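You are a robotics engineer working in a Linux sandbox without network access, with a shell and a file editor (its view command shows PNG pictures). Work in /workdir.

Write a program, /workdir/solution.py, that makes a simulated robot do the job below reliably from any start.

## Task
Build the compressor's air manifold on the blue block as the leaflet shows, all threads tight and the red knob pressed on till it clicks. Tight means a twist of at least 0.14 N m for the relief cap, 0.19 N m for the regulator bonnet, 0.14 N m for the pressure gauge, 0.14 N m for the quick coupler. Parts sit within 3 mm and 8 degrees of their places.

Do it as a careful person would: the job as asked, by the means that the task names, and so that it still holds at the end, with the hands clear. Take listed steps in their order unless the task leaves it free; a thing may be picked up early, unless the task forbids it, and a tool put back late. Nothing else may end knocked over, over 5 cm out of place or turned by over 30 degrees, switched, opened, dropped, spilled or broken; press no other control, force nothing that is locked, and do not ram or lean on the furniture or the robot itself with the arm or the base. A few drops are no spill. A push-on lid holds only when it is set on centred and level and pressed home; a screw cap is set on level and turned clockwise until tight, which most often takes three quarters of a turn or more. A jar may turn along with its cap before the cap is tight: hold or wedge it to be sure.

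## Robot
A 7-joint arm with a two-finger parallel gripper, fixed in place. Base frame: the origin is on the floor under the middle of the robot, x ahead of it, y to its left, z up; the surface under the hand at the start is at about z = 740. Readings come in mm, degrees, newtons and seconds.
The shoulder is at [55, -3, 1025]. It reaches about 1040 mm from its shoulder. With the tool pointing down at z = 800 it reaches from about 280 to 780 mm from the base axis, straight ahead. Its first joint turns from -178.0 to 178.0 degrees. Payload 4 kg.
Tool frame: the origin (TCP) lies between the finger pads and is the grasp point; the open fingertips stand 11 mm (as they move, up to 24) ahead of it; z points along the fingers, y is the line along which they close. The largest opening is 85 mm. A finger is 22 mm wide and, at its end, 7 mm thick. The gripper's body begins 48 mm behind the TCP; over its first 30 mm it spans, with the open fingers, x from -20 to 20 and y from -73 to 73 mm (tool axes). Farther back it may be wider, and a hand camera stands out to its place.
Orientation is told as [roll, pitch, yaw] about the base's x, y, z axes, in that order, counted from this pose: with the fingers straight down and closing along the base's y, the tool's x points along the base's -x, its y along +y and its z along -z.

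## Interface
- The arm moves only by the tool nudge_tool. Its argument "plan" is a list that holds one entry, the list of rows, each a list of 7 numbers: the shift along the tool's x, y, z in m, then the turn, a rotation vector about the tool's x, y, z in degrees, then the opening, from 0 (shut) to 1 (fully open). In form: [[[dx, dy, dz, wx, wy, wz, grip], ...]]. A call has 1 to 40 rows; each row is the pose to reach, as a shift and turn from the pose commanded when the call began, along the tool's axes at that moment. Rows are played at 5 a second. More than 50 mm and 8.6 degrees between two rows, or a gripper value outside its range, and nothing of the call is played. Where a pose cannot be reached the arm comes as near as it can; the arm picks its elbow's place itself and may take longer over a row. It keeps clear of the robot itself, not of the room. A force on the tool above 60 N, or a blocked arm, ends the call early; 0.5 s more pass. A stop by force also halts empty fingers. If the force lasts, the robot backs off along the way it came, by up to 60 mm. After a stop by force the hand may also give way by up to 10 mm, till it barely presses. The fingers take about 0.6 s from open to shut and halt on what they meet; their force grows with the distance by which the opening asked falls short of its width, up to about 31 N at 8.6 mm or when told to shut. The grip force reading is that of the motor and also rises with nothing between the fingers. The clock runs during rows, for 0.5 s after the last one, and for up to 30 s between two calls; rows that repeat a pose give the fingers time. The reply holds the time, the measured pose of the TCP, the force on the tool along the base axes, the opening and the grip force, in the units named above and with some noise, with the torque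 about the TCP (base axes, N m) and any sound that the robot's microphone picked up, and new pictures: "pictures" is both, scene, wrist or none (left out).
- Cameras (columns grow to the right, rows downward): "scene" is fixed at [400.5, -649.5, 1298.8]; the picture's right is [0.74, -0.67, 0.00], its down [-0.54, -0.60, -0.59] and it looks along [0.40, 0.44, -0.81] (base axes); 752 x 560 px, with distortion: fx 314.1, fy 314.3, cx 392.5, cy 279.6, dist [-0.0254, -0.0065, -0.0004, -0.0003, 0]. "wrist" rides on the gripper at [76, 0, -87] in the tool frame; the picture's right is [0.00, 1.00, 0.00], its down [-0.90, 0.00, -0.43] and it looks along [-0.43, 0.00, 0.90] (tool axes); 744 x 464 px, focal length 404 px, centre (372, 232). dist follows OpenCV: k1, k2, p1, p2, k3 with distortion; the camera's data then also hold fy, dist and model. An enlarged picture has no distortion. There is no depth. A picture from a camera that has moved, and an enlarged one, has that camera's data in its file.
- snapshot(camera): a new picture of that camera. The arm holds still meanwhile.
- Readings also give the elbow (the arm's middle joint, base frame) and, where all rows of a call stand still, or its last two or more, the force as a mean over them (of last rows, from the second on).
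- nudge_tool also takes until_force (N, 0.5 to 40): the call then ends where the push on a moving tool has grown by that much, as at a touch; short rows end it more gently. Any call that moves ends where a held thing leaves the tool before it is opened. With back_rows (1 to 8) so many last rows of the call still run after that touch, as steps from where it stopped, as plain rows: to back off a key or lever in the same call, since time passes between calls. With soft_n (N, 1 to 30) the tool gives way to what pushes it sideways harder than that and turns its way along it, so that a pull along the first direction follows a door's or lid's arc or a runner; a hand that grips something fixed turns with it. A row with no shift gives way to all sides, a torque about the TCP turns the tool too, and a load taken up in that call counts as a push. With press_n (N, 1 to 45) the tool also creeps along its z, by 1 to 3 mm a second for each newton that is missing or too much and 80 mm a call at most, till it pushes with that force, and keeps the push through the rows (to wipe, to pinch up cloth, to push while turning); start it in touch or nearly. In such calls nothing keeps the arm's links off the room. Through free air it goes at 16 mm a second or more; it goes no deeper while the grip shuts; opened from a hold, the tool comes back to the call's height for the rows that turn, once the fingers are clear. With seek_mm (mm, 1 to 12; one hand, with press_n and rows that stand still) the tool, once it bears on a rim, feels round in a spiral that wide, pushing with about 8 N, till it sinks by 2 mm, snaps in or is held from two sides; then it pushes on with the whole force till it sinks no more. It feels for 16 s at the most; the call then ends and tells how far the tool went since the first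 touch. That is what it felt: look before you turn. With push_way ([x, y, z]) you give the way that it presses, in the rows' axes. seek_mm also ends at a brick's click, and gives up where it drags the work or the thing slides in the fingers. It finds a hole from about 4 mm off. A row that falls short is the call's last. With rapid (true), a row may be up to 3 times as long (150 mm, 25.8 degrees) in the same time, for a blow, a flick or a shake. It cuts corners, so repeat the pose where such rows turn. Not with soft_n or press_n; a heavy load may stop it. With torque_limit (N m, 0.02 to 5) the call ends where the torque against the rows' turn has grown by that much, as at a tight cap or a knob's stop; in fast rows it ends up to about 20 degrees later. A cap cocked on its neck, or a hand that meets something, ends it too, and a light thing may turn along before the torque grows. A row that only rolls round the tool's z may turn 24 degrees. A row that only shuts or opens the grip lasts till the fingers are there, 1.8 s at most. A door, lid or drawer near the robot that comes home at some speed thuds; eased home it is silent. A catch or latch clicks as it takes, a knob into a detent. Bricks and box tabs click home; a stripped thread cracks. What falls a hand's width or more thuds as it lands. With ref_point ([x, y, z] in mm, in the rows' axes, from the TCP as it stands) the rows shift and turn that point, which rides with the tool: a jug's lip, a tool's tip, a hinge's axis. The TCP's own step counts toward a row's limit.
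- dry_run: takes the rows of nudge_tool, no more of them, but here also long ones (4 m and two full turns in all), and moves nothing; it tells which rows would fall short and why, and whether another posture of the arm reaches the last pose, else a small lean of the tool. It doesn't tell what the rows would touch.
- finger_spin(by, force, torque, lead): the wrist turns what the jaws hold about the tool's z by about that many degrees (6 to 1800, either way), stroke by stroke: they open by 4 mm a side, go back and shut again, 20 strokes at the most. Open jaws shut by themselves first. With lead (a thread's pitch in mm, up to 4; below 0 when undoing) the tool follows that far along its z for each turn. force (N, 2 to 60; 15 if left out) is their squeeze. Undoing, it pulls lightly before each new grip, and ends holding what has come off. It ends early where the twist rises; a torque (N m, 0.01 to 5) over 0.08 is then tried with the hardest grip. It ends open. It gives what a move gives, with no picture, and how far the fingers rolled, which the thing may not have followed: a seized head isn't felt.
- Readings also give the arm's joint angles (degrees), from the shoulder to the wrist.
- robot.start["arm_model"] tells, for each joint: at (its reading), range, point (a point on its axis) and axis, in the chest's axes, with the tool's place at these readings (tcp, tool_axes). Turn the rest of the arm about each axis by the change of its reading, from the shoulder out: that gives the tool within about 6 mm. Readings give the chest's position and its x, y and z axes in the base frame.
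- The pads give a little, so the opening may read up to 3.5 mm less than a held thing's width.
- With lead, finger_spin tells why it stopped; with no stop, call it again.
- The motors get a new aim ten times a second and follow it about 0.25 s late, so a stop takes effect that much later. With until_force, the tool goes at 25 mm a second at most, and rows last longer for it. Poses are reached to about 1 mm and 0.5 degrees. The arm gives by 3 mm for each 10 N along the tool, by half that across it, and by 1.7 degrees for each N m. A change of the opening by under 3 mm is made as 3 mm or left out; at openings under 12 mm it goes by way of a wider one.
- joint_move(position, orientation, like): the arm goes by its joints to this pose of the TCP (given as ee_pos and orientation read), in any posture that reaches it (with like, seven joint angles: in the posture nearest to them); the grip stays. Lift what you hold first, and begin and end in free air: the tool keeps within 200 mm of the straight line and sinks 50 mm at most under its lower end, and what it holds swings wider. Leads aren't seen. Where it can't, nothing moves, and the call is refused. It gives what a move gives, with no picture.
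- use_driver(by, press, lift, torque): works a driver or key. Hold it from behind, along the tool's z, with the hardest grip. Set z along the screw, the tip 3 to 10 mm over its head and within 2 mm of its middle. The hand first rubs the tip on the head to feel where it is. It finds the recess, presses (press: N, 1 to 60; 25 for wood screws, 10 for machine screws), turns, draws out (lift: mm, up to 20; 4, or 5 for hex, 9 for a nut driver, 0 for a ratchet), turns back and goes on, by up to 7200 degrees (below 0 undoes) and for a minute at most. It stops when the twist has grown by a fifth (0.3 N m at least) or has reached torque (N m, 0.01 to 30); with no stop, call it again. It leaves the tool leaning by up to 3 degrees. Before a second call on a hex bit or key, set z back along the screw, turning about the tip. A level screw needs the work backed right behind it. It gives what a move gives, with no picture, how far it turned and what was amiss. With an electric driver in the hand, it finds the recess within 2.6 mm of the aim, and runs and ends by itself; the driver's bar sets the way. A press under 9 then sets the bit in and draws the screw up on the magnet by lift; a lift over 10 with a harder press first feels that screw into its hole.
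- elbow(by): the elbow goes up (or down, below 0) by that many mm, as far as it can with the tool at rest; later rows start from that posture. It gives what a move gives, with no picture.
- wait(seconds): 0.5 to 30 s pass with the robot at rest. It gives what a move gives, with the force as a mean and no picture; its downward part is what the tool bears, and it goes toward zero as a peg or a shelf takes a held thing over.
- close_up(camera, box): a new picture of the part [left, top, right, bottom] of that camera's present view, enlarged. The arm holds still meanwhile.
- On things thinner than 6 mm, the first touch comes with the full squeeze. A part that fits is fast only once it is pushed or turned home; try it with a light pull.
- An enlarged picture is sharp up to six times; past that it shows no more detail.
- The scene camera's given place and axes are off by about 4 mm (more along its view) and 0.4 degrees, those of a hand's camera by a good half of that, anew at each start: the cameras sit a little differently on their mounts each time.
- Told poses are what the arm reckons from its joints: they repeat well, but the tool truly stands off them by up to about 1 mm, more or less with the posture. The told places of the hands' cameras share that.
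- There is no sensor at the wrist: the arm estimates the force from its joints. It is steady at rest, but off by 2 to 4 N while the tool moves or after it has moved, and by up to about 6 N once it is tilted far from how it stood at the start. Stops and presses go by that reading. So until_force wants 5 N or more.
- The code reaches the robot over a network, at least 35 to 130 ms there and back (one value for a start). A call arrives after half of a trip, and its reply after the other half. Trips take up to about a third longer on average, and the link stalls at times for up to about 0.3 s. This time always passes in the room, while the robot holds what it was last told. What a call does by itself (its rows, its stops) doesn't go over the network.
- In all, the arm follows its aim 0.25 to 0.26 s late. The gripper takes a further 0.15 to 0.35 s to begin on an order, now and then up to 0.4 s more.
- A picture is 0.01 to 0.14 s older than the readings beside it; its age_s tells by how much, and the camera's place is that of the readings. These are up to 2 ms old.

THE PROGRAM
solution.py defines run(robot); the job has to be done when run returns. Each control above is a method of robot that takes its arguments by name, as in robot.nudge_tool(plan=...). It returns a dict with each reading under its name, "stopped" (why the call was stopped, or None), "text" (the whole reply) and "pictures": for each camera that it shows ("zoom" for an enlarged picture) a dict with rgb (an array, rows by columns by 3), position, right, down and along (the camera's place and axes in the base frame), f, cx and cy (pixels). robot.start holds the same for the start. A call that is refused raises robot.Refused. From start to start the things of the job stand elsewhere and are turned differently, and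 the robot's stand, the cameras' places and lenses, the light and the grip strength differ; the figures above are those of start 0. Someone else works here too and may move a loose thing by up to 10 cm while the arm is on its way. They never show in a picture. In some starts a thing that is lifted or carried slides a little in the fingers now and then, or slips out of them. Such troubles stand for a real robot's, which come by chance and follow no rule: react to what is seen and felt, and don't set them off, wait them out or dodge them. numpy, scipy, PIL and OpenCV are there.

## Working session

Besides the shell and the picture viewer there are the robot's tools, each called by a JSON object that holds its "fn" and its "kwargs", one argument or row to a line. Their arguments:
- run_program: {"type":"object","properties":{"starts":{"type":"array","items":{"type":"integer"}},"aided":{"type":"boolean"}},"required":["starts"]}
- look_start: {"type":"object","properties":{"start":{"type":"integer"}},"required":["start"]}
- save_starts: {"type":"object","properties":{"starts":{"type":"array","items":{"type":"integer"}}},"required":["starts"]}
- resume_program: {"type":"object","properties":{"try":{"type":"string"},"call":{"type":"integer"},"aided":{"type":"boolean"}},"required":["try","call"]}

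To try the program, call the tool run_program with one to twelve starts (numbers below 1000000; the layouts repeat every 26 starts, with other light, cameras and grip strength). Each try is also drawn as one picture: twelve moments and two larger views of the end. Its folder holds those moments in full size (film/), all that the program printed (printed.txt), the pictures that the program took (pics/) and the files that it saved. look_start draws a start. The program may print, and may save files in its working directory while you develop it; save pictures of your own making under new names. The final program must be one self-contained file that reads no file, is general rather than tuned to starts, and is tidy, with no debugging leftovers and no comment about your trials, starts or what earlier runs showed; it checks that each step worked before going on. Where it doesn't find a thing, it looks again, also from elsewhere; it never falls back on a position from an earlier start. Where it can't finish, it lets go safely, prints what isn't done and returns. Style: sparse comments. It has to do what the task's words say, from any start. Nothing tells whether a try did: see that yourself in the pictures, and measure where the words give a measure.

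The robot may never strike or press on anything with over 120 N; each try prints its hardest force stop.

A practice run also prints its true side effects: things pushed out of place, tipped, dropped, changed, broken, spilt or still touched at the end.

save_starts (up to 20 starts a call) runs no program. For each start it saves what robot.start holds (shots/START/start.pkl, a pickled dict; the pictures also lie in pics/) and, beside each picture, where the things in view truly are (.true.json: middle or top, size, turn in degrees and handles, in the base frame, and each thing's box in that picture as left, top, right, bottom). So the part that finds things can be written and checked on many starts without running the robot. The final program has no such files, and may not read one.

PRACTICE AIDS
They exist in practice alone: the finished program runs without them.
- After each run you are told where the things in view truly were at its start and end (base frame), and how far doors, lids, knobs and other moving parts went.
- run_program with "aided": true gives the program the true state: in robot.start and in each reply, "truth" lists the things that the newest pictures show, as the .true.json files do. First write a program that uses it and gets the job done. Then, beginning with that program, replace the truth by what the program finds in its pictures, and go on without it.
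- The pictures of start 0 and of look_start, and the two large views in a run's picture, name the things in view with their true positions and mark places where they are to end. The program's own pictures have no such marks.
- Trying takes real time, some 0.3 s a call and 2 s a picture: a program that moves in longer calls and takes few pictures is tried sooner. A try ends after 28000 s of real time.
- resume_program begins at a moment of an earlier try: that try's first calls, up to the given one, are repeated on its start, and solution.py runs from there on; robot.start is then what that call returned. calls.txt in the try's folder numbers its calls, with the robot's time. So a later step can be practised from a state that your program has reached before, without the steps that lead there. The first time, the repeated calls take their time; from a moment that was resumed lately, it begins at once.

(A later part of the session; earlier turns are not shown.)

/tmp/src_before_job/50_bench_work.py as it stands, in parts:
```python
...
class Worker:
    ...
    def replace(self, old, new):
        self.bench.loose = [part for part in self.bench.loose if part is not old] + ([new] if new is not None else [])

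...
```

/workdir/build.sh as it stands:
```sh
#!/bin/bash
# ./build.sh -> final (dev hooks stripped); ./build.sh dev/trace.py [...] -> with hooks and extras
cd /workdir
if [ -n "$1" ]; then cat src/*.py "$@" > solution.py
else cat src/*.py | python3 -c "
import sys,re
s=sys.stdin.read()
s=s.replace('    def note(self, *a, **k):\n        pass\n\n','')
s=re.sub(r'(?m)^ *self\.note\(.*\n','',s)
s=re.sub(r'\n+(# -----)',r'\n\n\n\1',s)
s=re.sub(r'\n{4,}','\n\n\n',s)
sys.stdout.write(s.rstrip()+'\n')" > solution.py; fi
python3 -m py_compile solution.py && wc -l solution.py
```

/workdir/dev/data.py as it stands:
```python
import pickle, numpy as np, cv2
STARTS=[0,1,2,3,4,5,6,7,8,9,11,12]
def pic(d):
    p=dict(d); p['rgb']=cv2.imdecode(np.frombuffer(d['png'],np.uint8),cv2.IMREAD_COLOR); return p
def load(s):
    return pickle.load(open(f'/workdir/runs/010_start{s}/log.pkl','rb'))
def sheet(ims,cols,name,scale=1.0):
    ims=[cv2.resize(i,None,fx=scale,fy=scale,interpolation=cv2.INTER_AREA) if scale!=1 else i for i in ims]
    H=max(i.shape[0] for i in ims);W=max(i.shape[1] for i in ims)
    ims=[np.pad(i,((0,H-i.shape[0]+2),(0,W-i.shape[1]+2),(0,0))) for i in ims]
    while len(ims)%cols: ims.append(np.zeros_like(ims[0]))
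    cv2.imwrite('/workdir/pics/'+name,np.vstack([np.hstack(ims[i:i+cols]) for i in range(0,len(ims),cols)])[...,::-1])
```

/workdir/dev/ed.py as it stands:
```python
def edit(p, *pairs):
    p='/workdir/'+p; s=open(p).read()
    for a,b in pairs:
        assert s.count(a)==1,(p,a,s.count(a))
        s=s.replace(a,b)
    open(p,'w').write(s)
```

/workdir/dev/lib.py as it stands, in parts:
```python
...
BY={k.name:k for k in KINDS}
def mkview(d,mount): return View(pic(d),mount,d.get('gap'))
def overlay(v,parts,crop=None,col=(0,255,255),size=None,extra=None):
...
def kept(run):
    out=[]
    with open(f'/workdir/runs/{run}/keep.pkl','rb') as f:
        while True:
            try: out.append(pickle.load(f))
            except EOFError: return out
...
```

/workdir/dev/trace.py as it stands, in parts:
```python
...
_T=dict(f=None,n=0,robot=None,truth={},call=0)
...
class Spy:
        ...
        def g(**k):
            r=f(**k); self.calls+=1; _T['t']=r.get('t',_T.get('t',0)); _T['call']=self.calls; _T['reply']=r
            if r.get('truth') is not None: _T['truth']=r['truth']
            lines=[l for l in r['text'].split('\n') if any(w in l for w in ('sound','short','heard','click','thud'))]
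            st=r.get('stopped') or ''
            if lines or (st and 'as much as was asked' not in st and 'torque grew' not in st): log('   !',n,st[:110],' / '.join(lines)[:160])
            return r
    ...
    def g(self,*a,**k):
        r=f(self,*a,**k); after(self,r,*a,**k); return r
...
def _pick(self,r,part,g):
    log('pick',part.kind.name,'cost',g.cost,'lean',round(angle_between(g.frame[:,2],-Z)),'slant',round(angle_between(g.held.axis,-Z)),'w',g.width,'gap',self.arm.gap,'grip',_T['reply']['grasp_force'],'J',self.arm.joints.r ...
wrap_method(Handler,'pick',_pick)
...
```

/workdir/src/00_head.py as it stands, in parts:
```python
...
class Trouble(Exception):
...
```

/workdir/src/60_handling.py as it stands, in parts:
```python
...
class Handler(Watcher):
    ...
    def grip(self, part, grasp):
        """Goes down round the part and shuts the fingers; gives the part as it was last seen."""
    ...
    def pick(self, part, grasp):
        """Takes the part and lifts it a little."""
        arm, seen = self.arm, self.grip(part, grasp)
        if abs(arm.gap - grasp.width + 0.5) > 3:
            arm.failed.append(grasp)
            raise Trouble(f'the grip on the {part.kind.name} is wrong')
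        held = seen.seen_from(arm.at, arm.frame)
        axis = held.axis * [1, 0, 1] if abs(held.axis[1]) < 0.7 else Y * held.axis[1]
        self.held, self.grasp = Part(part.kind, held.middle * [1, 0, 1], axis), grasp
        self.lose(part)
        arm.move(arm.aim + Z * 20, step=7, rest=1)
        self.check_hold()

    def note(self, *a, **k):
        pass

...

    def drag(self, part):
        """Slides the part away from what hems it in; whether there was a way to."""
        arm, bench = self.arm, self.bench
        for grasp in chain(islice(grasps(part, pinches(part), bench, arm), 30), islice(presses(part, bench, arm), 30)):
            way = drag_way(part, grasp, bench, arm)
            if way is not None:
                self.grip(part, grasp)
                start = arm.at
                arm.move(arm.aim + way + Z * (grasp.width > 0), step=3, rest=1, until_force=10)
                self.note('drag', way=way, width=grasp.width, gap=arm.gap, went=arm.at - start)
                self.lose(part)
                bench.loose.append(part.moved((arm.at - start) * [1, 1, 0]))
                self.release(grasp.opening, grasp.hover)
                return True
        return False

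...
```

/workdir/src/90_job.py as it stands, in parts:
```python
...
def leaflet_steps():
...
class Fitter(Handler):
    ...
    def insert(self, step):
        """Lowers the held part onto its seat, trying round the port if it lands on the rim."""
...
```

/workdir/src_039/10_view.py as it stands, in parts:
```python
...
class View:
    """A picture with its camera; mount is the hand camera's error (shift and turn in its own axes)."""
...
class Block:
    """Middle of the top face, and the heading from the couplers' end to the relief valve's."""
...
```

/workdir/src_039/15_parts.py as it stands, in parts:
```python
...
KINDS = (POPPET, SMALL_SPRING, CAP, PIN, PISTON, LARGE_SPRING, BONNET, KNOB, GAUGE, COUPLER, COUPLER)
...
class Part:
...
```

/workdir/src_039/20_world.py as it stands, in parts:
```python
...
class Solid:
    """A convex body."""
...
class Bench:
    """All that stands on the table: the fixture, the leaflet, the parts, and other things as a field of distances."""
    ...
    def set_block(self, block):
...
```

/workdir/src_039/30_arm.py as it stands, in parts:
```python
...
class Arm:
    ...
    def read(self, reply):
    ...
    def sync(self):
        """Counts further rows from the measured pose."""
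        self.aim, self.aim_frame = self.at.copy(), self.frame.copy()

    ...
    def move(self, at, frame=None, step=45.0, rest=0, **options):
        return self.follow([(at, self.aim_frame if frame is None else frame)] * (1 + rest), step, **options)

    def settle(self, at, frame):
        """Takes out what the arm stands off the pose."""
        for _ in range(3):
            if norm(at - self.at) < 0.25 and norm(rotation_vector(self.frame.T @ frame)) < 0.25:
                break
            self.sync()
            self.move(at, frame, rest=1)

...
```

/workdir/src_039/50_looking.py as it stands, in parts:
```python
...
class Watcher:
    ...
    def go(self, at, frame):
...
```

```bash
cd /workdir && ls dev/*.py | tr '\n' ' '; cat > dev/mkresume.py <<'EOF'
"""mkresume.py RUN CALL_OF_STATE NDONE -> dev/resume.py (state embedded), to be built after trace.py"""
from lib import *
import base64,zlib
run,call,ndone=sys.argv[1],int(sys.argv[2]),int(sys.argv[3])
K=kept(run); k=[x for x in K if x['call']<=call][-1]; F=[x for x in K if x['tag']=='survey'][0]
blob=base64.b64encode(zlib.compress(pickle.dumps((k['state'],F['state']['field'],F['views'])))).decode()
print(len(blob))
open('/workdir/dev/resume.py','w').write(f'''
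import base64,zlib
BLOB="{blob}"
def _run(robot):
    S,field,views=pickle.loads(zlib.decompress(base64.b64decode(BLOB))); BY={{k.name:k for k in KINDS}}
    P_=lambda t:Part(BY[t[0]],t[1],t[2])
    w=Fitter.__new__(Fitter); _T['w']=w; w.robot=robot; a=w.arm=Arm.__new__(Arm); a.robot=robot; a.clicked=False; a.failed=[]
    a.read(robot.start); a.sync()
    for n in ('opening','mount','shoulder','lens'): setattr(a,n,S[n])
    b=w.bench=Bench.__new__(Bench); b.shade=S['shade']; b.set_block(Block(*S['block']))
    b.loose=[P_(p) for p in S['loose']]; b.fitted=[P_(p) for p in S['fitted']]; b.leaflet=None if S['leaflet'] is None else Solid(S['leaflet'])
    b.field=field.astype(float)
    b.views=[View(dict(v,rgb=cv2.imdecode(np.frombuffer(v['png'],np.uint8),1)),S['mount'],v['gap']) for v in views]
    w.held=None; w.grasp=None; w.mistakes=[]; w.last_seen={{}}; w.dice=np.random.default_rng(0); w.steps=leaflet_steps()
    for s,p in zip(w.steps[:{ndone}],b.fitted): s.done=True; s.part=p; s.block=b.block
    for stage in (w.build,w.free_hand,w.withdraw):
        try: stage()
        except Trouble as t: print('Trouble',t)
''')
EOF
cd dev && python3 mkresume.py 039_start21 811 10 && cd .. && ./build.sh dev/trace.py dev/resume.py; sed -n 1,140p src/20_world.py
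```

```text
dev/base0.py dev/cal.py dev/calib.py dev/collect.py dev/data.py dev/ed.py dev/exp1.py dev/exp2.py dev/exp3.py dev/inject.py dev/inject2.py dev/lib.py dev/lint.py dev/m1.py dev/m2.py dev/m3.py dev/m4.py dev/meas.py dev/mont.py dev/t_18.py dev/t_21.py dev/t_21b.py dev/t_54.py dev/t_abs.py dev/t_agree.py dev/t_block.py dev/t_bon.py dev/t_cal.py dev/t_cal2.py dev/t_coil.py dev/t_coil2.py dev/t_coil3.py dev/t_coil4.py dev/t_col.py dev/t_dbg.py dev/t_fail.py dev/t_find.py dev/t_fit0.py dev/t_held.py dev/t_ins.py dev/t_inset.py dev/t_inv.py dev/t_inv2.py dev/t_inv3.py dev/t_knob.py dev/t_lab.py dev/t_leaf.py dev/t_map.py dev/t_mc.py dev/t_mc2.py dev/t_ov.py dev/t_pin.py dev/t_pin2.py dev/t_pin3.py dev/t_plan.py dev/t_prof.py dev/t_rack.py dev/t_room.py dev/t_route.py dev/t_sim.py dev/t_sim1.py dev/t_sim2.py dev/t_sim3.py dev/t_slip.py dev/t_spring.py dev/t_stock.py dev/t_survey.py dev/t_tab.py dev/t_tip.py dev/t_yaw.py dev/trace.py dev/v_block.py dev/v_fail.py dev/v_hand.py dev/v_kept.py dev/v_one.py dev/v_port.py dev/v_port2.py dev/v_rec.py dev/v_slid.py dev/v_spring.py dev/v_stock.py 1103988
2140 solution.py

# ---------------------------------------------------------------- the bench

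class Solid:
    """A convex body."""

    def __init__(self, corners):
        self.corners, self.middle = corners, corners.mean(0)
        self.reach = norm(corners - self.middle).max()
        self.planes = np.unique(ConvexHull(corners).equations.round(4), axis=0)

    def distance(self, points):
        return (points @ self.planes[:, :3].T + self.planes[:, 3]).max(-1)

    def hides(self, eye, points):
        start, end = (p @ self.planes[:, :3].T + self.planes[:, 3] + 0.3 for p in (eye, points))
        cross = start / np.where(abs(start - end) < 1e-9, 1e-9, start - end)
        enter = np.where(start > end, cross, 0).max(1).clip(0)
        leave = np.where(start <= end, cross, 1).min(1).clip(max=1)
        return enter < leave

    def clouds(self, grow=0.0):
        corners = self.corners + grow * np.sign(self.corners - self.middle)
        share = span(0, 1, 0.1)[:, None, None, None]
        return [(corners * share + corners[:, None] * (1 - share)).reshape(-1, 3)]


# The fixture, measured from the middle of the block's top: spans of boxes, then feet, heights and radii of studs.
RACKS = [((67.5, 317.5), (-140, -100), (-36, -12)), ((-297.5, -77.5), (-140, -100), (-36, -12))]
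FITTINGS = [((80, 105), (-46, 46), (-36, -32)), ((-115, -90), (-46, 46), (-36, -32)), ((152, 176), (-8, 8), (-26, -10))]
PEGS = [((102.5, -120, -12), 8, 6.5), ((227.5, -120, -12), 13, 3.5)]
STUDS = [((PORTS['regulator'][0], 0, 0), RIM_HEIGHT, 21.8), ((PORTS['relief'][0], 0, 0), RIM_HEIGHT, 9.8)]
STUDS += [((x, -120, -12), 0.5, 4.2) for x in (75.5, 309.5, -85.5, -289.5)]
LEAFLET = np.array([(x, y, z) for x in (-210, 210) for y, z in ((0, 0), (-135, 266), (-193, 0))], float)
FIELD_LOW, FIELD_HIGH, CELL = np.array([-720, -540, -BLOCK_HEIGHT]), np.array([720, 530, 400]), 8.0


def find_leaflet(block, views, colours):
    """The wedge whose white front, with the bare table round it, agrees best with the pictures."""
    front = span(-200, 200, 20)[:, None] * X
    sides = [np.array([x, -135 * k, 266 * k]) for x in (-205, 205) for k in span(0.02, 0.3, 0.04)]
    paper = np.vstack([front + [0, -2.5, 5], sides])
    bare = np.vstack([front + Y * 4, lattice((-215, 215), span(-10, 4, 2), (0,))])
    best = np.array([0.0, -220.0, 0.0])
    for steps in ((span(-140, 140, 10), span(-70, 70, 5), span(-12, 12, 2)),
                  (span(-10, 10, 2), span(-6, 6, 1), span(-2, 2, 0.4))):
        tries = best + lattice(*steps)
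        turns = np.stack([heading(tries[:, 2]), heading(tries[:, 2] + 90), np.tile(Z, (len(tries), 1))], 1)
        feet = tries * [1, 1, 0] - Z * BLOCK_HEIGHT
        score = 0
        for points, wanted in ((paper, (WHITE, STEEL)), (bare, (TABLE,))):
            points = block.place(feet[:, None] + points @ turns)
            votes, counts = 0, 0
            for view, colour in zip(views, colours):
                rows, columns, seen = view.lookup(view.project(points))
                votes, counts = votes + seen * np.isin(colour[rows, columns], wanted), counts + seen
            score = score + (votes / np.maximum(counts, 1)).mean(1) / 2
        index = np.argmax(score > score.max() - 1e-9)
        best = tries[score > score.max() - 0.01].mean(0)
    if score[index] > 0.7:
        return Solid(block.place(best * [1, 1, 0] - Z * BLOCK_HEIGHT + LEAFLET @ rotation(Z * best[2]).T))


class Bench:
    """All that stands on the table: the fixture, the leaflet, the parts, and other things as a field of distances."""

    def __init__(self, block, views):
        self.shade = table_shade(views)
        self.loose, self.fitted, self.field = [], [], None
        self.set_block(block)
        colours = [view.colours(self.shade) for view in views]
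        self.leaflet = find_leaflet(block, views, colours)
        self.views, self.known = views, [np.isin(colour, (TABLE, KNOWN)).astype(np.uint8) for colour in colours]

    def set_block(self, block):
        self.block, self.table = block, block.table
        body = [(-half, half) for half in BLOCK_HALF] + [(-BLOCK_HEIGHT, 0)]
        self.body, *boxes = (Solid(block.place(lattice(*box))) for box in [body] + RACKS + FITTINGS)
        self.racks, self.fittings = boxes[:len(RACKS)], boxes[len(RACKS):]
        studs = [Part.standing(Kind('stud', [(height, radius, STEEL)]), block.place(foot)) for foot, height, radius in PEGS + STUDS]
        self.pegs = studs[:len(PEGS)]
        self.fittings += studs[len(PEGS):]

    def things(self, skip=()):
        things = [self.body, self.leaflet] + self.racks + self.pegs + self.fittings + self.loose + self.fitted
        return [thing for thing in things if thing is not None and not any(thing is other for other in skip)]

    def level(self, spots):
        """Height of the surface under the spots."""
        level = np.full(spots.shape[:-1], self.table)
        for box in self.racks + [self.body]:
            level[box.distance(spots * [1, 1, 0] + Z * (self.table + 10)) < 0] = box.corners[:, 2].max()
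        return level

    def sunk(self, points):
        """Whether any point of each set lies inside the block or a rack."""
        return np.any([box.distance(points).min(-1) < 0 for box in self.racks + [self.body]], 0)

    def to_others(self, points):
        if self.field is None:
            return np.full(len(points), np.inf)
        cells = (self.block.local(points) - FIELD_LOW) / CELL
        return ndimage.map_coordinates(self.field, cells.T, order=1, mode='nearest')

    def room(self, points, skip=(), limit=30.0):
        """Distance from each point to the nearest thing but the table, up to a limit."""
        flat = points.reshape(-1, 3)
        room = np.minimum(limit, self.to_others(flat))
        low, high = flat.min(0), flat.max(0)
        for thing in self.things(skip):
            if norm(thing.middle - np.clip(thing.middle, low, high)) < thing.reach + limit:
                near = np.nonzero(((flat - thing.middle) ** 2).sum(1) < (thing.reach + limit) ** 2)[0]
                room[near] = np.minimum(room[near], thing.distance(flat[near]))
        return room.reshape(points.shape[:-1])

    def hidden(self, eye, points, skip=()):
        hidden = np.zeros(len(points), bool)
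        middle = points.mean(0)
        for thing in self.things(skip):
            if norm(np.cross(thing.middle - eye, unit(middle - eye))) < thing.reach + norm(points - middle).max():
                hidden |= thing.hides(eye, points)
        return hidden

    def unexplained(self, view, skip=()):
        """The view's colours, with all that is already known struck out."""
        colours = view.colours(self.shade)
        mask = np.zeros_like(colours)
        for box in self.racks + [self.body]:
            view.cover(mask, box.clouds(1.0)[0])
        top = np.zeros_like(colours)
        for box in self.racks:
            view.cover(top, box.corners[box.corners[:, 2] > box.middle[2]])
        colours[(mask > top) & np.isin(colours, (BLACK, TABLE))] = KNOWN
        plain = [self.body] + self.racks + self.pegs
        for thing in self.things(list(skip) + plain):
            for cloud in thing.clouds(1.0):
                view.cover(colours, cloud, KNOWN)
        colours[[0, -1]] = colours[:, [0, -1]] = KNOWN
        return colours
```

```bash
cd /workdir && sed -n 140,338p src/20_world.py; sed -n 1,60p src/10_view.py; grep -n "def pic" -A8 dev/data.py
```

```text
    def map_others(self, things):
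        """Adds the things to those that are known, and carves away all space through which a first view sees such or the table."""
        axes = [np.arange(low, high, CELL) for low, high in zip(FIELD_LOW, FIELD_HIGH)]
        local = lattice(*axes).reshape(*map(len, axes), 3)
        clear = []
        for view, known in zip(self.views, self.known):
            for thing in things:
                for cloud in thing.clouds(6.0):
                    view.cover(known, cloud)
            clear.append(cv2.morphologyEx(known, cv2.MORPH_CLOSE, np.ones((7, 7), np.uint8)) > 0)
        full = np.zeros(local.shape[:3], bool)
        standing = np.ones(local.shape[:2], bool)
        for level in range(full.shape[2]):
            points = self.block.place(local[:, :, level][standing])
            carved, watched = np.zeros((2, len(points)), bool)
            for view, free in zip(self.views, clear):
                rows, columns, seen = view.lookup(view.project(points))
                carved |= seen & free[rows, columns]
                watched |= seen
            if level == 0:
                near = local[:, :, 0][standing]
                carved |= (near[:, 1] > 200) & (abs(near[:, 0]) < 450) & ~watched
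            standing[standing] = ~carved
            if level == 0:
                standing = ndimage.binary_opening(standing, np.ones((2, 2), bool))
            full[:, :, level] = standing
        self.field = (ndimage.distance_transform_edt(~full) - 0.5) * CELL if full.any() else None


# ---------------------------------------------------------------- finding parts

# How well each colour in the picture (columns) bears out a material (rows); the first row is for a part's surroundings.
MERIT = np.array([[0.0, -0.5, -0.5, -0.2, -0.4, -0.3, -0.5, 0.0, 0.0, 0.0],
                  [-1.0, 1.0, -1.0, -0.3, 0.2, -0.3, 0.0, -0.1, -0.3, 0.0],
                  [-1.0, -1.0, 1.0, -0.2, -0.5, -0.7, 0.0, -0.3, -0.3, 0.0],
                  [-1.0, -0.5, -0.3, 1.0, -1.0, 0.4, 0.0, -0.5, -0.3, 0.0],
                  [-1.0, -1.0, -1.0, -0.5, 1.0, 0.6, 0.0, -0.5, -0.3, 0.0],
                  [-0.3, -0.7, -1.0, 0.2, 0.8, 1.0, 0.0, -0.2, -0.3, 0.0],
                  [-0.5, -0.7, -1.0, 0.0, 0.2, 0.3, 1.0, -0.3, -0.3, 0.0]], np.float32)
# What each colour counts as where it is striped: the wire, or what shows between the coils.
STRIPED = np.array([COIL, BRASS, RED, COIL, COIL, COIL, COIL, COIL, BLUE, KNOWN], np.uint8)
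NO_SHIFT = np.zeros((1, 3))


def lying_axis(tilt, yaw):
    return rotation(Z * yaw) @ rotation(Y * tilt) @ Z


def resting_axes(kind):
    """For each way that the kind can rest, the directions of its axis."""
    ends = [[Z]] if kind in SPRINGS else [[Z], [-Z]]
    return ends + [[lying_axis(tilt, yaw) for yaw in range(0, 360, 15)] for tilt in kind.tilts]


def judge(part, shifts, views, colours):
    """How well the colours bear out the part at each shift: the share of its outline, and the area."""
    step = max(1.1, part.reach / 11)
    line = np.arange(-np.ceil(part.reach / step) - 3, np.ceil(part.reach / step) + 3.5) * step
    merit, seen, areas = 0.0, 0.0, []
    for view, colour in zip(views, colours):
        centres = view.project(part.middle + shifts)
        if not (abs(centres - [view.width / 2, view.height / 2]) < [view.width / 2, view.height / 2]).all(1).any():
            continue
        points = part.middle + lattice(line, line) @ frame_along(part.middle - view.at)[:, :2].T
        entry = part.pierce(view.at, points)
        material = np.where(entry.min(1) < np.inf, part.kind.colours[entry.argmin(1)], 0)
        used = cv2.dilate((material > 0).astype(np.uint8).reshape(len(line), -1), np.ones((3, 3), np.uint8), iterations=2).ravel() > 0
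        pixels = np.rint(centres[:, None] + view.project(points[used]) - view.project(part.middle)).astype(int)
        pixels = pixels[..., 1].clip(0, view.height - 1), pixels[..., 0].clip(0, view.width - 1)
        found = colour[pixels]
        if part.kind is SMALL_SPRING:
            found = np.where(view.striped(part.middle)[pixels], STRIPED[found], found)
        merit = merit + MERIT[material[used], found].sum(1)
        seen = seen + (found[:, material[used] > 0] != KNOWN).sum(1)
        areas.append((material > 0).sum())
    if not areas:
        return np.zeros(len(shifts)), np.zeros(len(shifts))
    share = merit / np.maximum(seen, 0.8 * np.mean(areas))
    return share, share * np.mean(areas) * step ** 2


def favour(part, bench):
    """Short parts are likelier upright than not, springs on their rack most of all, and parts far out the least."""
    upright = part.tilt < 10 and part.kind.length < 45
    racked = upright and part.kind in SPRINGS and part.foot[2] > bench.table + 10
    far = abs(bench.block.local(part.middle)[0]) > 410
    return 1 + 0.2 * upright + 0.8 * racked - 0.5 * far


def candidates(kind, spots, bench, views, colours):
    """The likeliest resting pose of this kind in each patch of spots that shows its colours."""
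    spots = spots * [1, 1, 0] + Z * bench.level(spots)[:, None]
    merit = MERIT[kind.colours].max(0)
    wanted, telling = merit > 0.5, (merit <= 0) & (np.arange(len(merit)) != KNOWN)
    masks = []
    for view, colour in zip(views, colours):
        size = int(max(5, kind.radius * view.scale(spots.mean(0)))) | 1
        if kind is SMALL_SPRING:
            colour = np.where(view.striped(spots.mean(0)), STRIPED[colour], colour)
        masks.append(cv2.blur(wanted[colour].astype(np.float32), (size, size)) > 0.3)
    likely = np.zeros(len(spots), bool)
    for height in (kind.radius, kind.length / 2 + 4):
        votes, counts = 0, 0
        for view, colour, blobs in zip(views, colours, masks):
            rows, columns, seen = view.lookup(view.project(spots + Z * height))
            near = blobs[rows, columns]
            votes, counts = votes + seen * near, counts + seen * (telling[colour[rows, columns]] | near)
        likely |= votes > 0.55 * counts
    spots = spots[likely]
    if not len(spots):
        return []
    found = []
    patches = np.unique(np.floor(spots / [48, 48, 5]), axis=0, return_inverse=True)[1].ravel()
    for patch in np.unique(patches):
        group = spots[patches == patch]
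        first = group[len(group) // 2]
        for axes in resting_axes(kind):
            best = (0.0, None)
            for axis in axes:
                part = Part.resting(kind, first, axis)
                share, area = judge(part, group - first, views, colours)
                worth = share * area * (share > 0.2) * favour(part, bench)
                if worth.max() > best[0]:
                    worth[bench.sunk(np.vstack(part.clouds(-2.5)) + (group - first)[:, None])] = 0
                    if worth.max() > best[0]:
                        best = worth.max(), Part(kind, part.middle + group[worth.argmax()] - first, axis)
            if best[1] is not None:
                found.append(best)
    return sorted(found, key=lambda entry: -entry[0])


def refine(part, bench, views, own=None, reaches=(3, 2, 1.5, 1, 0.7)):
    """Fits a resting part to the edges; own is its entry on the bench."""
    turn = 8 if 30 < part.tilt < 150 else 0.01
    return fit_part(part, views, reaches, (3, 3, 0.05, 0.05, 0.05, turn),
                    hidden=lambda eye, points: bench.hidden(eye, points, [own]))


def socket_down(part, views):
    """The knob, end for end if need be: its ends differ only by the dark socket in its foot."""
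    frame, votes = frame_along(part.axis), 0.0
    for view in views:
        facing = part.axis @ unit(view.at - part.middle)
        end = part.at(part.kind.length * (facing > 0))
        rings = [view.lookup(view.project(end + circle(Z * 0, radius)[0] @ frame.T)) for radius in (3.5, 11)]
        inner, outer = (view.tone[rows, columns, 0] for rows, columns, _ in rings)
        if rings[1][2].all() and abs(facing) > 0.2:
            votes += abs(facing) * (-1 if (np.percentile(inner, 25) < 0.75 * np.median(outer)) == (facing > 0) else 1)
    return Part(part.kind, part.middle, part.axis * (-1 if votes < 0 else 1))


def best_fit(guesses, bench, views, colours, own=None):
    """The guess that colours and edges bear out best, its score and the share of its edges that agree."""
    fits = []
    for guess in guesses:
        part, agree = refine(refine(guess, bench, views, own, [guess.reach / 9] * 3)[0], bench, views, own)
        # The small spring's coils give edges that fit an upright outline however it lies.
        bonus = (-0.1 if part.kind is SMALL_SPRING else 0.2) * (part.tilt < 10 and part.kind.length < 45)
        fits.append((part, judge(part, NO_SHIFT, views, colours)[0][0] + agree + bonus, agree))
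    part, score, agree = max(fits, key=lambda fit: fit[1])
    if part.kind is KNOB:
        part = refine(socket_down(part, views), bench, views, own)[0]
    return part, score, agree


def recognise(part, bench, views):
    """The part's pose from closer views."""
    colours = [bench.unexplained(view, [part]) for view in views]
    spots = part.middle + lattice(span(-15, 15, 1.5), span(-15, 15, 1.5), (0,))
    guesses = [guess for _, guess in candidates(part.kind, spots, bench, views, colours)[:6]]
    return best_fit([part] + guesses, bench, views, colours, part)


def add_parts(kinds, spots, bench, views, mistakes=()):
    """Puts the wanted kinds on the bench, those that explain most of the pictures first."""
    colours = [bench.unexplained(view) for view in views]
    queue = [entry for kind in dict.fromkeys(kinds) for entry in candidates(kind, spots, bench, views, colours)
             if not any(old.kind is kind and norm(old.middle - entry[1].middle) < radius for old, radius in mistakes)]
    wanted = list(kinds)
    while queue and wanted:
        queue.sort(key=lambda entry: entry[0])
        worth, part = queue.pop()
        if part.kind not in wanted or any(other.distance(part.core).min() < 1 for other in bench.loose):
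            continue
        share, area = (value[0] for value in judge(part, NO_SHIFT, views, colours))
        if share > 0.3 and share * area * favour(part, bench) < 0.75 * worth:
            queue.append((share * area * favour(part, bench), part))
        elif share > 0.3:
            rivals = [other for other_worth, other in queue[::-1] if other.kind is part.kind
                      and other_worth > 0.6 * worth and norm(other.middle - part.middle) < part.reach]
            part = best_fit([part] + rivals[:4], bench, views, colours)[0]
            wanted.remove(part.kind)
            bench.loose.append(part)
            for view, colour in zip(views, colours):
                for cloud in part.clouds(1.5):
                    view.cover(colour, cloud, KNOWN)


# ---------------------------------------------------------------- pictures

class View:
    """A picture with its camera; mount is the hand camera's error (shift and turn in its own axes)."""

    def __init__(self, picture, mount=np.zeros(6), gap=None):
        self.f, self.cx, self.cy = picture['f'], picture['cx'], picture['cy']
        self.rgb = np.ascontiguousarray(picture['rgb'][..., :3])
        if picture.get('dist') is not None:
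            lens = np.array([[self.f, 0, self.cx], [0, picture.get('fy', self.f), self.cy], [0, 0, 1]])
            self.rgb = cv2.undistort(self.rgb, lens, np.array(picture['dist'], float))
        self.height, self.width = self.rgb.shape[:2]
        self.told_at = np.array(picture['position'], float)
        axes = np.column_stack([picture['right'], picture['down'], picture['along']])
        self.told_axes = Rotation.from_matrix(axes).as_matrix()
        self.set_mount(mount)
        self.tone = cv2.GaussianBlur(self.rgb.astype(np.float32), (0, 0), 0.8)
        self.free, self.stripes = np.ones((self.height, self.width), bool), {}
        if gap is not None:
            self.mask_fingers(gap)

    def set_mount(self, mount):
        self.at = self.told_at + self.told_axes @ mount[:3]
        self.axes = self.told_axes @ rotation(mount[3:])

    def mask_fingers(self, gap):
        along = unit(CAMERA_ALONG)
        tool = self.told_axes @ np.array([Y, np.cross(along, Y), along])
        tcp = self.told_at - tool @ CAMERA_AT
        mask = np.zeros((self.height, self.width), np.uint8)
        for link in finger_links(gap, grow=0.4):
            self.cover(mask, tcp + link @ tool.T)
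        self.free = mask == 0

    def project(self, points):
        local = (points - self.at) @ self.axes
        return local[..., :2] / np.maximum(local[..., 2:], 1.0) * self.f + [self.cx, self.cy]

    def scale(self, point):
        return self.f / np.maximum((point - self.at) @ self.axes[:, 2], 1.0)

    def on_level(self, pixels, z):
        flat = (np.asarray(pixels, float) - [self.cx, self.cy]) / self.f
        rays = np.concatenate([flat, np.ones_like(flat[..., :1])], -1) @ self.axes.T
        return self.at + rays * ((z - self.at[2]) / np.minimum(rays[..., 2:], -1e-3))

    def lookup(self, pixels):
        """Rows, columns and whether the pixels are in sight."""
        u, v = np.rint(pixels[..., 0]).astype(int), np.rint(pixels[..., 1]).astype(int)
        inside = (u >= 1) & (u < self.width - 1) & (v >= 1) & (v < self.height - 1)
        u, v = np.clip(u, 0, self.width - 1), np.clip(v, 0, self.height - 1)
        return v, u, inside & self.free[v, u]

    def shades(self):
        """Redness, blueness and lightness on a logarithmic scale."""
        logs = np.log(self.tone + 6)
        return np.dstack([logs[..., 0] - logs[..., 1], logs[..., 2] - logs[..., 1], logs.max(-1)])

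    def colours(self, table):
        """Each pixel's material, judged against the table's shade."""
3:def pic(d):
4-    p=dict(d); p['rgb']=cv2.imdecode(np.frombuffer(d['png'],np.uint8),cv2.IMREAD_COLOR); return p
5-def load(s):
6-    return pickle.load(open(f'/workdir/runs/010_start{s}/log.pkl','rb'))
7-def sheet(ims,cols,name,scale=1.0):
8-    ims=[cv2.resize(i,None,fx=scale,fy=scale,interpolation=cv2.INTER_AREA) if scale!=1 else i for i in ims]
9-    H=max(i.shape[0] for i in ims);W=max(i.shape[1] for i in ims)
10-    ims=[np.pad(i,((0,H-i.shape[0]+2),(0,W-i.shape[1]+2),(0,0))) for i in ims]
11-    while len(ims)%cols: ims.append(np.zeros_like(ims[0]))
```

```bash
cd /workdir && python3 - <<'EOF'
s=open('dev/mkresume.py').read()
s=s.replace("""    b.views=[View(dict(v,rgb=cv2.imdecode(np.frombuffer(v['png'],np.uint8),1)),S['mount'],v['gap']) for v in views]
""","""    b.map_others=lambda things:None
""").replace("F['views']","None")
open('dev/mkresume.py','w').write(s)
s=open('dev/trace.py').read()
s=s.replace("'cost',g.cost,","'cost',getattr(g,'cost',0),")
open('dev/trace.py','w').write(s)
EOF
cd dev && python3 mkresume.py 039_start21 811 10 && cd .. && ./build.sh dev/trace.py dev/resume.py
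```

```text
154564
2140 solution.py
```

{"fn": "resume_program", "kwargs": {
  "try": "039_start21",
  "call": 810,
  "aided": true
}}

```text
start 21: the program ran to its end; ended at 1445 s after 97 calls; force stops 0; side effects: none; picture: runs/040_start21/film.png
truly, at the start (base frame, mm): relief poppet middle [549.0, 125.0, 753.0], turned -118.0 degrees; small spring middle [730.0, 19.0, 776.0], turned -164.0 degrees; valve pin middle [746.0, 175.0, 755.0], turned -41.0 degrees; regulator piston middle [564.0, 62.0, 756.0], turned 66.0 degrees; large spring middle [733.0, -58.0, 780.0], turned 176.0 degrees; relief cap middle [633.0, 270.0, 753.0], turned 52.0 degrees; regulator bonnet middle [397.0, -472.0, 763.0], turned -153.0 degrees; regulator knob middle [555.0, -178.0, 752.0], turned 119.0 degrees; pressure gauge middle [661.0, -250.0, 760.0], turned 101.0 degrees; quick coupler middle [722.0, -179.0, 752.0], turned -69.0 degrees; quick coupler middle [755.0, -491.0, 752.0], turned -148.0 degrees
truly, at the end (base frame, mm): relief cap middle [605.0, -58.0, 804.0], turned -88.0 degrees; regulator bonnet middle [605.0, -124.0, 816.0], turned -109.0 degrees; regulator knob middle [605.0, -124.0, 855.0], turned 119.0 degrees; pressure gauge middle [605.0, -200.0, 787.0], turned 72.0 degrees; quick coupler middle [605.0, -260.0, 791.0], turned 101.0 degrees; quick coupler middle [841.0, -483.0, 753.0], turned -122.0 degrees
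Trouble the quick coupler is not where it was
```

```bash
cd /workdir && cut -c1-230 runs/040_start21/log.txt | head -60
```

```text
   0.0 #0 ===== quick coupler
1292.7 #2   recognise quick coupler 1.68 0.85
1292.7 #3 inspect quick coupler tb [ 1.6 -1.8 -1. ] tilt 90/90 moved [-0.6  0.8  0. ]
1304.7 #9   hover share 0.0 agree 0.0 [0. 0. 0.] tb [ 1.6 -1.8 -1. ] tilt 90/90
1304.7 #9 TROUBLE the quick coupler is not where it was
1307.8 #11 ===== quick coupler
1312.3 #14   recognise quick coupler 1.68 0.85
1312.3 #15 inspect quick coupler tb [ 1.5 -1.9 -1. ] tilt 90/90 moved [ 0.1  0.1 -0. ]
1324.0 #21   hover share 0.0 agree 0.0 [0. 0. 0.] tb [ 1.5 -1.9 -1. ] tilt 90/90
1324.0 #21 TROUBLE the quick coupler is not where it was
1327.1 #23 ===== quick coupler
1331.9 #26   recognise quick coupler 1.69 0.86
1331.9 #27 inspect quick coupler tb [ 1.5 -1.5 -1. ] tilt 90/90 moved [ 0.  -0.3  0. ]
1342.8 #33   hover share 0.0 agree 0.0 [0. 0. 0.] tb [ 1.5 -1.5 -1. ] tilt 90/90
1342.8 #33 TROUBLE the quick coupler is not where it was
1345.6 #35 ===== quick coupler
1350.0 #38   recognise quick coupler 1.67 0.85
1350.0 #39 inspect quick coupler tb [ 1.5 -1.7 -1. ] tilt 90/90 moved [-0.1  0.2 -0. ]
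1361.8 #45   hover share 0.0 agree 0.0 [0. 0. 0.] tb [ 1.5 -1.7 -1. ] tilt 90/90
1361.8 #45 TROUBLE the quick coupler is not where it was
1365.1 #47 ===== quick coupler
1369.8 #50   recognise quick coupler 1.71 0.87
1369.8 #51 inspect quick coupler tb [ 1.5 -1.5 -1. ] tilt 90/90 moved [-0.  -0.2  0. ]
1381.0 #57   hover share 0.0 agree 0.0 [0. 0. 0.] tb [ 1.5 -1.5 -1. ] tilt 90/90
1381.0 #57 TROUBLE the quick coupler is not where it was
1384.1 #59 ===== quick coupler
1388.5 #62   recognise quick coupler 1.69 0.86
1388.5 #63 inspect quick coupler tb [ 1.  -1.5 -1. ] tilt 90/90 moved [ 0.5 -0.  -0. ]
1400.1 #69   hover share 0.0 agree 0.0 [0. 0. 0.] tb [ 1.  -1.5 -1. ] tilt 90/90
1400.1 #69 TROUBLE the quick coupler is not where it was
1403.2 #71 ===== quick coupler
1408.9 #75   recognise quick coupler 1.68 0.84
1408.9 #76 inspect quick coupler tb [ 1.6 -1.7 -1. ] tilt 90/90 moved [-0.6  0.2 -0. ]
1419.2 #82   hover share 0.0 agree 0.0 [0. 0. 0.] tb [ 1.6 -1.7 -1. ] tilt 90/90
1419.2 #82 TROUBLE the quick coupler is not where it was
1422.7 #84 ===== quick coupler
1426.9 #87   recognise quick coupler 1.71 0.86
1426.9 #88 inspect quick coupler tb [ 1.3 -1.6 -1. ] tilt 90/90 moved [ 0.3 -0.1 -0. ]
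1438.1 #94   hover share 0.0 agree 0.0 [0. 0. 0.] tb [ 1.3 -1.6 -1. ] tilt 90/90
1438.1 #94 TROUBLE the quick coupler is not where it was
1445.4 #97 end cpu 31.02
```

```bash
cd /workdir/dev && cat > t_40.py <<'EOF'
from lib import *
K=kept('040_start21'); k=[x for x in K if x['tag']=='hover'][0]; r=[x for x in K if x['tag']=='recognise'][0]
S=k['state']; v=mkview(k['view'],S['mount']); print(S['at'],S['frame'],S['gap'])
im=overlay(v,[P_(k['part'])]); v2=mkview(r['views'][0],S['mount']); im2=overlay(v2,[P_(r['found'])])
cv2.imwrite('/tmp/a.png',np.vstack([im,im2])[...,::-1])
EOF
python3 t_40.py
```

```text
[ 838.3 -481.1  824.5] [[ 0.64394219 -0.50050156  0.5786507 ]
 [-0.37328023 -0.86573466 -0.33341471]
 [ 0.66783256 -0.00129907 -0.74431041]] 0.0
```

View /tmp/a.png

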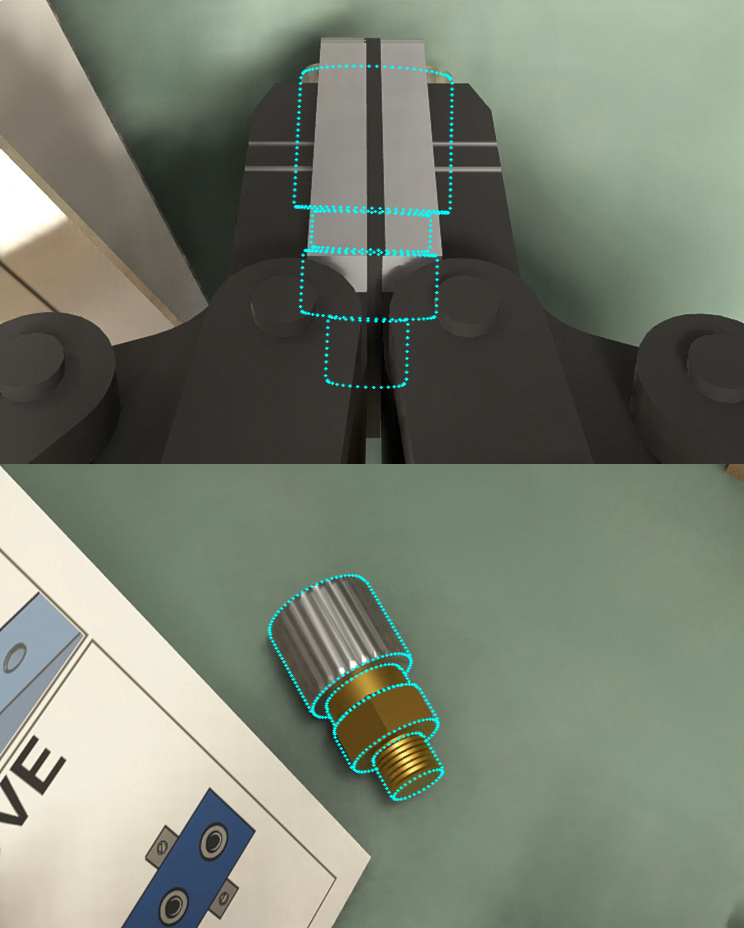

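```bash
cd /workdir && cat dev/ed.py && python3 - <<'EOF'
import sys; sys.path.insert(0,'dev')
from ed import edit
edit('src/60_handling.py',("""    def drag(self, part):
""","""    def bear_on(self, grasp):
        \"\"\"Goes down with the shut fingertips till they bear on the part.\"\"\"
        arm = self.arm
        arm.grip(0)
        self.go(grasp.at + Z * grasp.hover, grasp.frame)
        arm.settle(grasp.at + Z * grasp.hover, grasp.frame)
        if arm.move(grasp.at + Z * 7, step=6, until_force=8):
            raise Trouble('the fingers met something')
        arm.move(grasp.at - Z * 3, step=1, rest=1, until_force=6)
        self.note('bear', off=arm.at - grasp.at, aim=arm.aim - grasp.at)

    def drag(self, part):
"""),("""                self.grip(part, grasp)
                start = arm.at
""","""                self.grip(part, grasp) if grasp.width else self.bear_on(grasp)
                start = arm.at
"""))
EOF
./build.sh dev/trace.py dev/resume.py
```

```text
def edit(p, *pairs):
    p='/workdir/'+p; s=open(p).read()
    for a,b in pairs:
        assert s.count(a)==1,(p,a,s.count(a))
        s=s.replace(a,b)
    open(p,'w').write(s)
2151 solution.py
```

{"fn": "resume_program", "kwargs": {
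  "try": "039_start21",
  "call": 810,
  "aided": true
}}

```text
start 21: the program ran to its end; ended at 1557 s after 157 calls; force stops 0; side effects: none; picture: runs/041_start21/film.png
truly, at the start (base frame, mm): relief poppet middle [549.0, 125.0, 753.0], turned -118.0 degrees; small spring middle [730.0, 19.0, 776.0], turned -164.0 degrees; valve pin middle [746.0, 175.0, 755.0], turned -41.0 degrees; regulator piston middle [564.0, 62.0, 756.0], turned 66.0 degrees; large spring middle [733.0, -58.0, 780.0], turned 176.0 degrees; relief cap middle [633.0, 270.0, 753.0], turned 52.0 degrees; regulator bonnet middle [397.0, -472.0, 763.0], turned -153.0 degrees; regulator knob middle [555.0, -178.0, 752.0], turned 119.0 degrees; pressure gauge middle [661.0, -250.0, 760.0], turned 101.0 degrees; quick coupler middle [722.0, -179.0, 752.0], turned -69.0 degrees; quick coupler middle [755.0, -491.0, 752.0], turned -148.0 degrees
truly, at the end (base frame, mm): relief cap middle [605.0, -58.0, 804.0], turned -88.0 degrees; regulator bonnet middle [605.0, -124.0, 816.0], turned -109.0 degrees; regulator knob middle [605.0, -124.0, 855.0], turned 119.0 degrees; pressure gauge middle [605.0, -200.0, 787.0], turned 72.0 degrees; quick coupler middle [605.0, -260.0, 791.0], turned 101.0 degrees; quick coupler middle [605.0, -310.0, 791.0], turned 17.0 degrees
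```

```bash
cd /workdir && cut -c1-230 runs/041_start21/log.txt | head -50
```

```text
   0.0 #0 ===== quick coupler
1292.7 #2   recognise quick coupler 1.7 0.84
1292.7 #3 inspect quick coupler tb [ 1.6 -1.8 -1. ] tilt 90/90 moved [-0.6  0.8  0. ]
1308.7 #10 bear {'off': array([-0.41, -0.36, -1.  ]), 'aim': array([ 0.,  0., -3.])}
1313.5 #11 drag {'way': array([-55.,   0.,   0.]), 'width': 0.0, 'gap': 0.0, 'went': array([-54.2,   1. ,   0.2])}
1320.6 #16   recognise quick coupler 1.54 0.73
1320.6 #17 inspect quick coupler tb [ 1.9 -1.2 -2. ] tilt 86/90 moved [ 0.9 -0.5  0. ]
1327.3 #22   hover share 0.77 agree 0.79 [0.07 0.28 0.  ] tb [ 1.8 -1.5 -2. ] tilt 86/90
1337.7 #30 pick quick coupler cost 4.73 lean 30 slant 120 w 25.3 gap 24.3 grip 23.5 J [-39.  79. -28.  23.  30.  50.  -4.]
1345.1 #33   held SLID [ 1.68 -0.31  2.95] 1.12 tb [ 0.   1.6 -3. ] tilt 88/90 gap 24.3
1362.8 #44   recognise quick coupler 1.19 0.7
1365.8 #46   recognise quick coupler 1.34 0.77
1365.8 #47 inspect quick coupler tb [ 1.5 -0.5 -1.9] tilt 86/90 moved [-1.4  0.1 -0. ]
1374.0 #52   hover share 0.09 agree 0.77 [-0.37 -0.73  0.  ] tb [ 1.9  0.2 -1.9] tilt 86/90
1384.0 #60 pick quick coupler cost 4.6 lean 37 slant 52 w 25.3 gap 24.3 grip 23.1 J [ 26.  47.  33. 117.  32.  27.  58.]
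1387.7 #62   held SLID [ 1.86 -0.09 -0.43] 0.96 tb [1.2 1.6 0.9] tilt 2/0 gap 24.3
1404.1 #73   recognise quick coupler 1.1 0.79
1406.9 #75   recognise quick coupler 1.28 0.87
1406.9 #76 inspect quick coupler tb [ 0.9 -0.8 -1.3] tilt 0/0 moved [0.2 2.3 0. ]
1414.0 #81   hover share 0.21 agree 0.89 [-0.04  0.46  0.  ] tb [ 1.  -1.2 -1.3] tilt 0/0
1424.8 #89 pick quick coupler cost 1.47 lean 0 slant 0 w 25.3 gap 24.3 grip 23.4 J [-24.  35.   0. 107.  -1.  38.  65.]
1431.3 #94   sight [-0.26 -0.18 -0.  ] 0.98
1431.3 #95   held  [-0.09 -0.47 -0.05] 0.74 tb [ 0.  -0.7 -0.5] tilt 1/0 gap 24.3
1441.4 #102 insert quick coupler shift [0. 0.] off [ 0.27 -0.55  0.11] foot 0.11 [4.3 2.5 0.1]
1447.1 #103   stroke 240 [-0.5 -0.5  1.5] -0.07 
1458.7 #106   stroke 480 [-0.06 -1.8   0.76] -0.08 
1472.4 #109   stroke 720 [-0.16 -1.6   0.72] 0.11 
1484.1 #112   stroke 960 [-0.26 -1.4   0.79] -0.01 
1498.4 #115   stroke 1200 [-0.26 -1.7   1.06] 0.05 
1510.4 #118   stroke 1437 [0. 0. 0.] -0.17 STOP
1548.4 #152   twists coupler count 77 p70 0.18 short [0.0] [ 0.28  0.28  0.21  0.07 -0.03 -0.04  0.04  0.22  0.24  0.17  0.12  0.05  0.05  0.02  0.18  0.18  0.12  0.13  0.04  0.13 -0.06 -0.03 -0.06  0.02 -0.1  -0.1  -0.04  0.1   0
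1556.8 #157 end cpu 10.62
```

```bash
cd /workdir && python3 - <<'EOF'
import sys; sys.path.insert(0,'dev')
from ed import edit
edit('src/60_handling.py',("""                self.grip(part, grasp) if grasp.width else self.bear_on(grasp)
""","""                if grasp.width:
                    self.grip(part, grasp)
                else:
                    self.bear_on(grasp)
"""))
EOF
sed -n 1,60p src/15_parts.py; grep -n "" runs/039_start23/log.txt | grep -n -i "fault\|trouble\|=====\|straight" | cut -c1-150 | head -50
```

```text
# ---------------------------------------------------------------- the parts

class Kind:
    """A turned shape, the way up that it is fitted, from the foot: each step's top, radius and colour.

    hold is the step to grip, tips the height at which the fingers end when it is fitted, tilts the ways it can lie.
    """

    def __init__(self, name, steps, hold=0, tips=0.0, tilts=(90.0,), bevel=0.3):
        self.name, self.hold, self.tips, self.tilts, self.bevel = name, hold, tips, tilts, bevel
        self.tops, self.radii, self.colours = (np.array(column) for column in zip(*steps))
        self.bottoms = np.append(0.0, self.tops[:-1])
        self.length, self.radius, self.width = self.tops[-1], self.radii.max(), 2 * self.radii[hold]
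        self.reach = np.hypot(self.length / 2, self.radius)

    def rest_height(self, axis):
        """Height of the middle over the surface that the part rests on."""
        ends = np.stack([self.bottoms, self.tops]) - self.length / 2
        return (self.radii * np.sqrt(max(0.0, 1 - axis[2] ** 2)) - ends * axis[2]).max()


POPPET = Kind('relief poppet', [(2.7, 6.3, BLACK), (18.2, 6.1, RED), (26, 3.65, RED)], hold=1, tips=10)
SMALL_SPRING = Kind('small spring', [(24, 6.1, COIL)], hold=0, tips=11)
CAP = Kind('relief cap', [(18, 14.15, BRASS), (50, 11.75, BRASS)], hold=0, tips=5, tilts=(94.2,))
PIN = Kind('valve pin', [(17, 5.0, BRASS), (20.4, 8.45, BLACK), (30.4, 8.45, BRASS), (31, 8.0, BRASS)], hold=2, tips=19)
PISTON = Kind('regulator piston', [(23.5, 18.05, WHITE), (32, 6.85, WHITE)], hold=0, tips=11, tilts=(90, 144.2))
LARGE_SPRING = Kind('large spring', [(32, 10.55, BRASS)], hold=0, tips=15, bevel=0.7)
BONNET = Kind('regulator bonnet', [(28.4, 26.3, BLACK), (33.4, 25.6, BLACK), (63.1, 16.0, BLACK), (75, 5, STEEL)],
              hold=2, tips=42, tilts=(107.7, 90))
KNOB = Kind('regulator knob', [(21, 19.2, RED), (23.7, 19.1, RED), (25, 18.15, RED)], hold=0, tips=7)
GAUGE = Kind('pressure gauge', [(10, 4.9, BRASS), (17.6, 7.5, BRASS), (39.2, 20.9, STEEL), (40, 20.35, STEEL)],
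             hold=2, tips=21, tilts=(90, 48.2))
COUPLER = Kind('quick coupler', [(10, 6.3, BRASS), (19.8, 10.75, BRASS), (25.9, 9.55, BRASS), (48, 12.65, STEEL)], hold=3, tips=28)
KINDS = (POPPET, SMALL_SPRING, CAP, PIN, PISTON, LARGE_SPRING, BONNET, KNOB, GAUGE, COUPLER, COUPLER)
SPRINGS = (SMALL_SPRING, LARGE_SPRING)


class Part:
    def __init__(self, kind, middle, axis):
        self.kind, self.middle, self.axis = kind, np.array(middle, float), unit(axis)
        self.reach = kind.reach

    @classmethod
    def standing(cls, kind, foot):
        return cls(kind, foot + Z * kind.length / 2, Z)

    @classmethod
    def resting(cls, kind, spot, axis):
        return cls(kind, spot + Z * kind.rest_height(axis), axis)

    def at(self, height):
        return self.middle + self.axis * (height - self.kind.length / 2)

    @property
    def foot(self):
        return self.at(0.0)

    @property
    def core(self):
3:3:  39.6 #28 ===== relief poppet
20:20: 154.8 #96 ===== small spring
34:34: 238.8 #156 ===== relief cap
50:50: 350.5 #233 FAULT aim relief cap [-3.01 -4.4   0.  ]
69:69: 444.1 #314 TROUBLE the relief cap will not go in
74:74: 492.7 #343 STRAIGHTEN small spring
79:79: 499.2 #350 ===== relief cap
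96:96: 661.7 #440 ===== valve pin
103:103: 691.5 #468 FAULT drop valve pin 7.37
104:104: 696.3 #471 TROUBLE the valve pin slipped out
127:127: 916.1 #618 TROUBLE the valve pin is nowhere to be seen
150:150:1115.9 #755 TROUBLE the valve pin is nowhere to be seen
173:173:1332.2 #900 TROUBLE the valve pin is nowhere to be seen
196:196:1553.5 #1046 TROUBLE the valve pin is nowhere to be seen
219:219:1759.0 #1185 TROUBLE the valve pin is nowhere to be seen
242:242:1980.0 #1330 TROUBLE the valve pin is nowhere to be seen
265:265:2185.4 #1471 TROUBLE the valve pin is nowhere to be seen
```

```bash
cd /workdir && sed -n 469,473p runs/039_start23/calls.txt && cd dev && python3 mkresume.py 039_start23 471 3 && python3 - <<'EOF'
s=open('resume.py').read()
s=s.replace("w.held=None; w.grasp=None;","w.held=S['held'] and P_(S['held']); w.grasp=None;")
s=s.replace("    for stage in (w.build,","    w.steps[3].block=b.block; w.steps=w.steps[:5]\n    for stage in (w.free_hand,w.audit,w.build,")
open('resume.py','w').write(s)
EOF
cd .. && ./build.sh dev/trace.py dev/resume.py && tail -8 solution.py | cut -c1-200
```

```text
469 692.9 s nudge_tool
470 694.4 s nudge_tool
471 696.3 s nudge_tool
472 697.7 s nudge_tool
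473 699.2 s nudge_tool
140380
2155 solution.py
    b.field=field.astype(float)
    b.map_others=lambda things:None
    w.held=S['held'] and P_(S['held']); w.grasp=None; w.mistakes=[]; w.last_seen={}; w.dice=np.random.default_rng(0); w.steps=leaflet_steps()
    for s,p in zip(w.steps[:3],b.fitted): s.done=True; s.part=p; s.block=b.block
    w.steps[3].block=b.block; w.steps=w.steps[:5]
    for stage in (w.free_hand,w.audit,w.build,w.free_hand,w.withdraw):
        try: stage()
        except Trouble as t: print('Trouble',t)
```

{"fn": "resume_program", "kwargs": {
  "try": "039_start23",
  "call": 471,
  "aided": true
}}

```text
start 23: the program ran to its end; ended at 791 s after 67 calls; force stops 0; side effects: none; picture: runs/042_start23/film.png
truly, at the start (base frame, mm): relief poppet middle [629.0, 178.0, 753.0], turned -101.0 degrees; small spring middle [766.0, 275.0, 776.0], turned -162.0 degrees; valve pin middle [591.0, 69.0, 755.0], turned -168.0 degrees; regulator piston middle [577.0, 7.0, 756.0], turned -44.0 degrees; large spring middle [769.0, 180.0, 780.0], turned 171.0 degrees; relief cap middle [700.0, 150.0, 753.0], turned -93.0 degrees; regulator bonnet middle [690.0, -174.0, 763.0], turned 25.0 degrees; regulator knob middle [527.0, -110.0, 752.0], turned 82.0 degrees; pressure gauge middle [710.0, 3.0, 760.0], turned 57.0 degrees; quick coupler middle [695.0, -333.0, 752.0], turned 154.0 degrees; quick coupler middle [648.0, -267.0, 752.0], turned -106.0 degrees; long slat middle [575.0, -495.0, 751.0], turned -90.0 degrees; long slat middle [631.0, -495.0, 751.0], turned -90.0 degrees; long slat middle [687.0, -495.0, 751.0], turned -90.0 degrees; beech dowel middle [820.0, -420.0, 811.0], turned 180.0 degrees; long slat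 middle [743.0, -495.0, 751.0], turned -90.0 degrees
truly, at the end (base frame, mm): regulator piston middle [656.0, 76.0, 798.0], turned -44.0 degrees; large spring middle [769.0, 180.0, 780.0], turned 171.0 degrees; relief cap middle [655.0, 142.0, 804.0], turned 176.0 degrees; regulator bonnet middle [690.0, -174.0, 763.0], turned 25.0 degrees; regulator knob middle [527.0, -110.0, 752.0], turned 82.0 degrees; pressure gauge middle [710.0, 3.0, 760.0], turned 57.0 degrees
```

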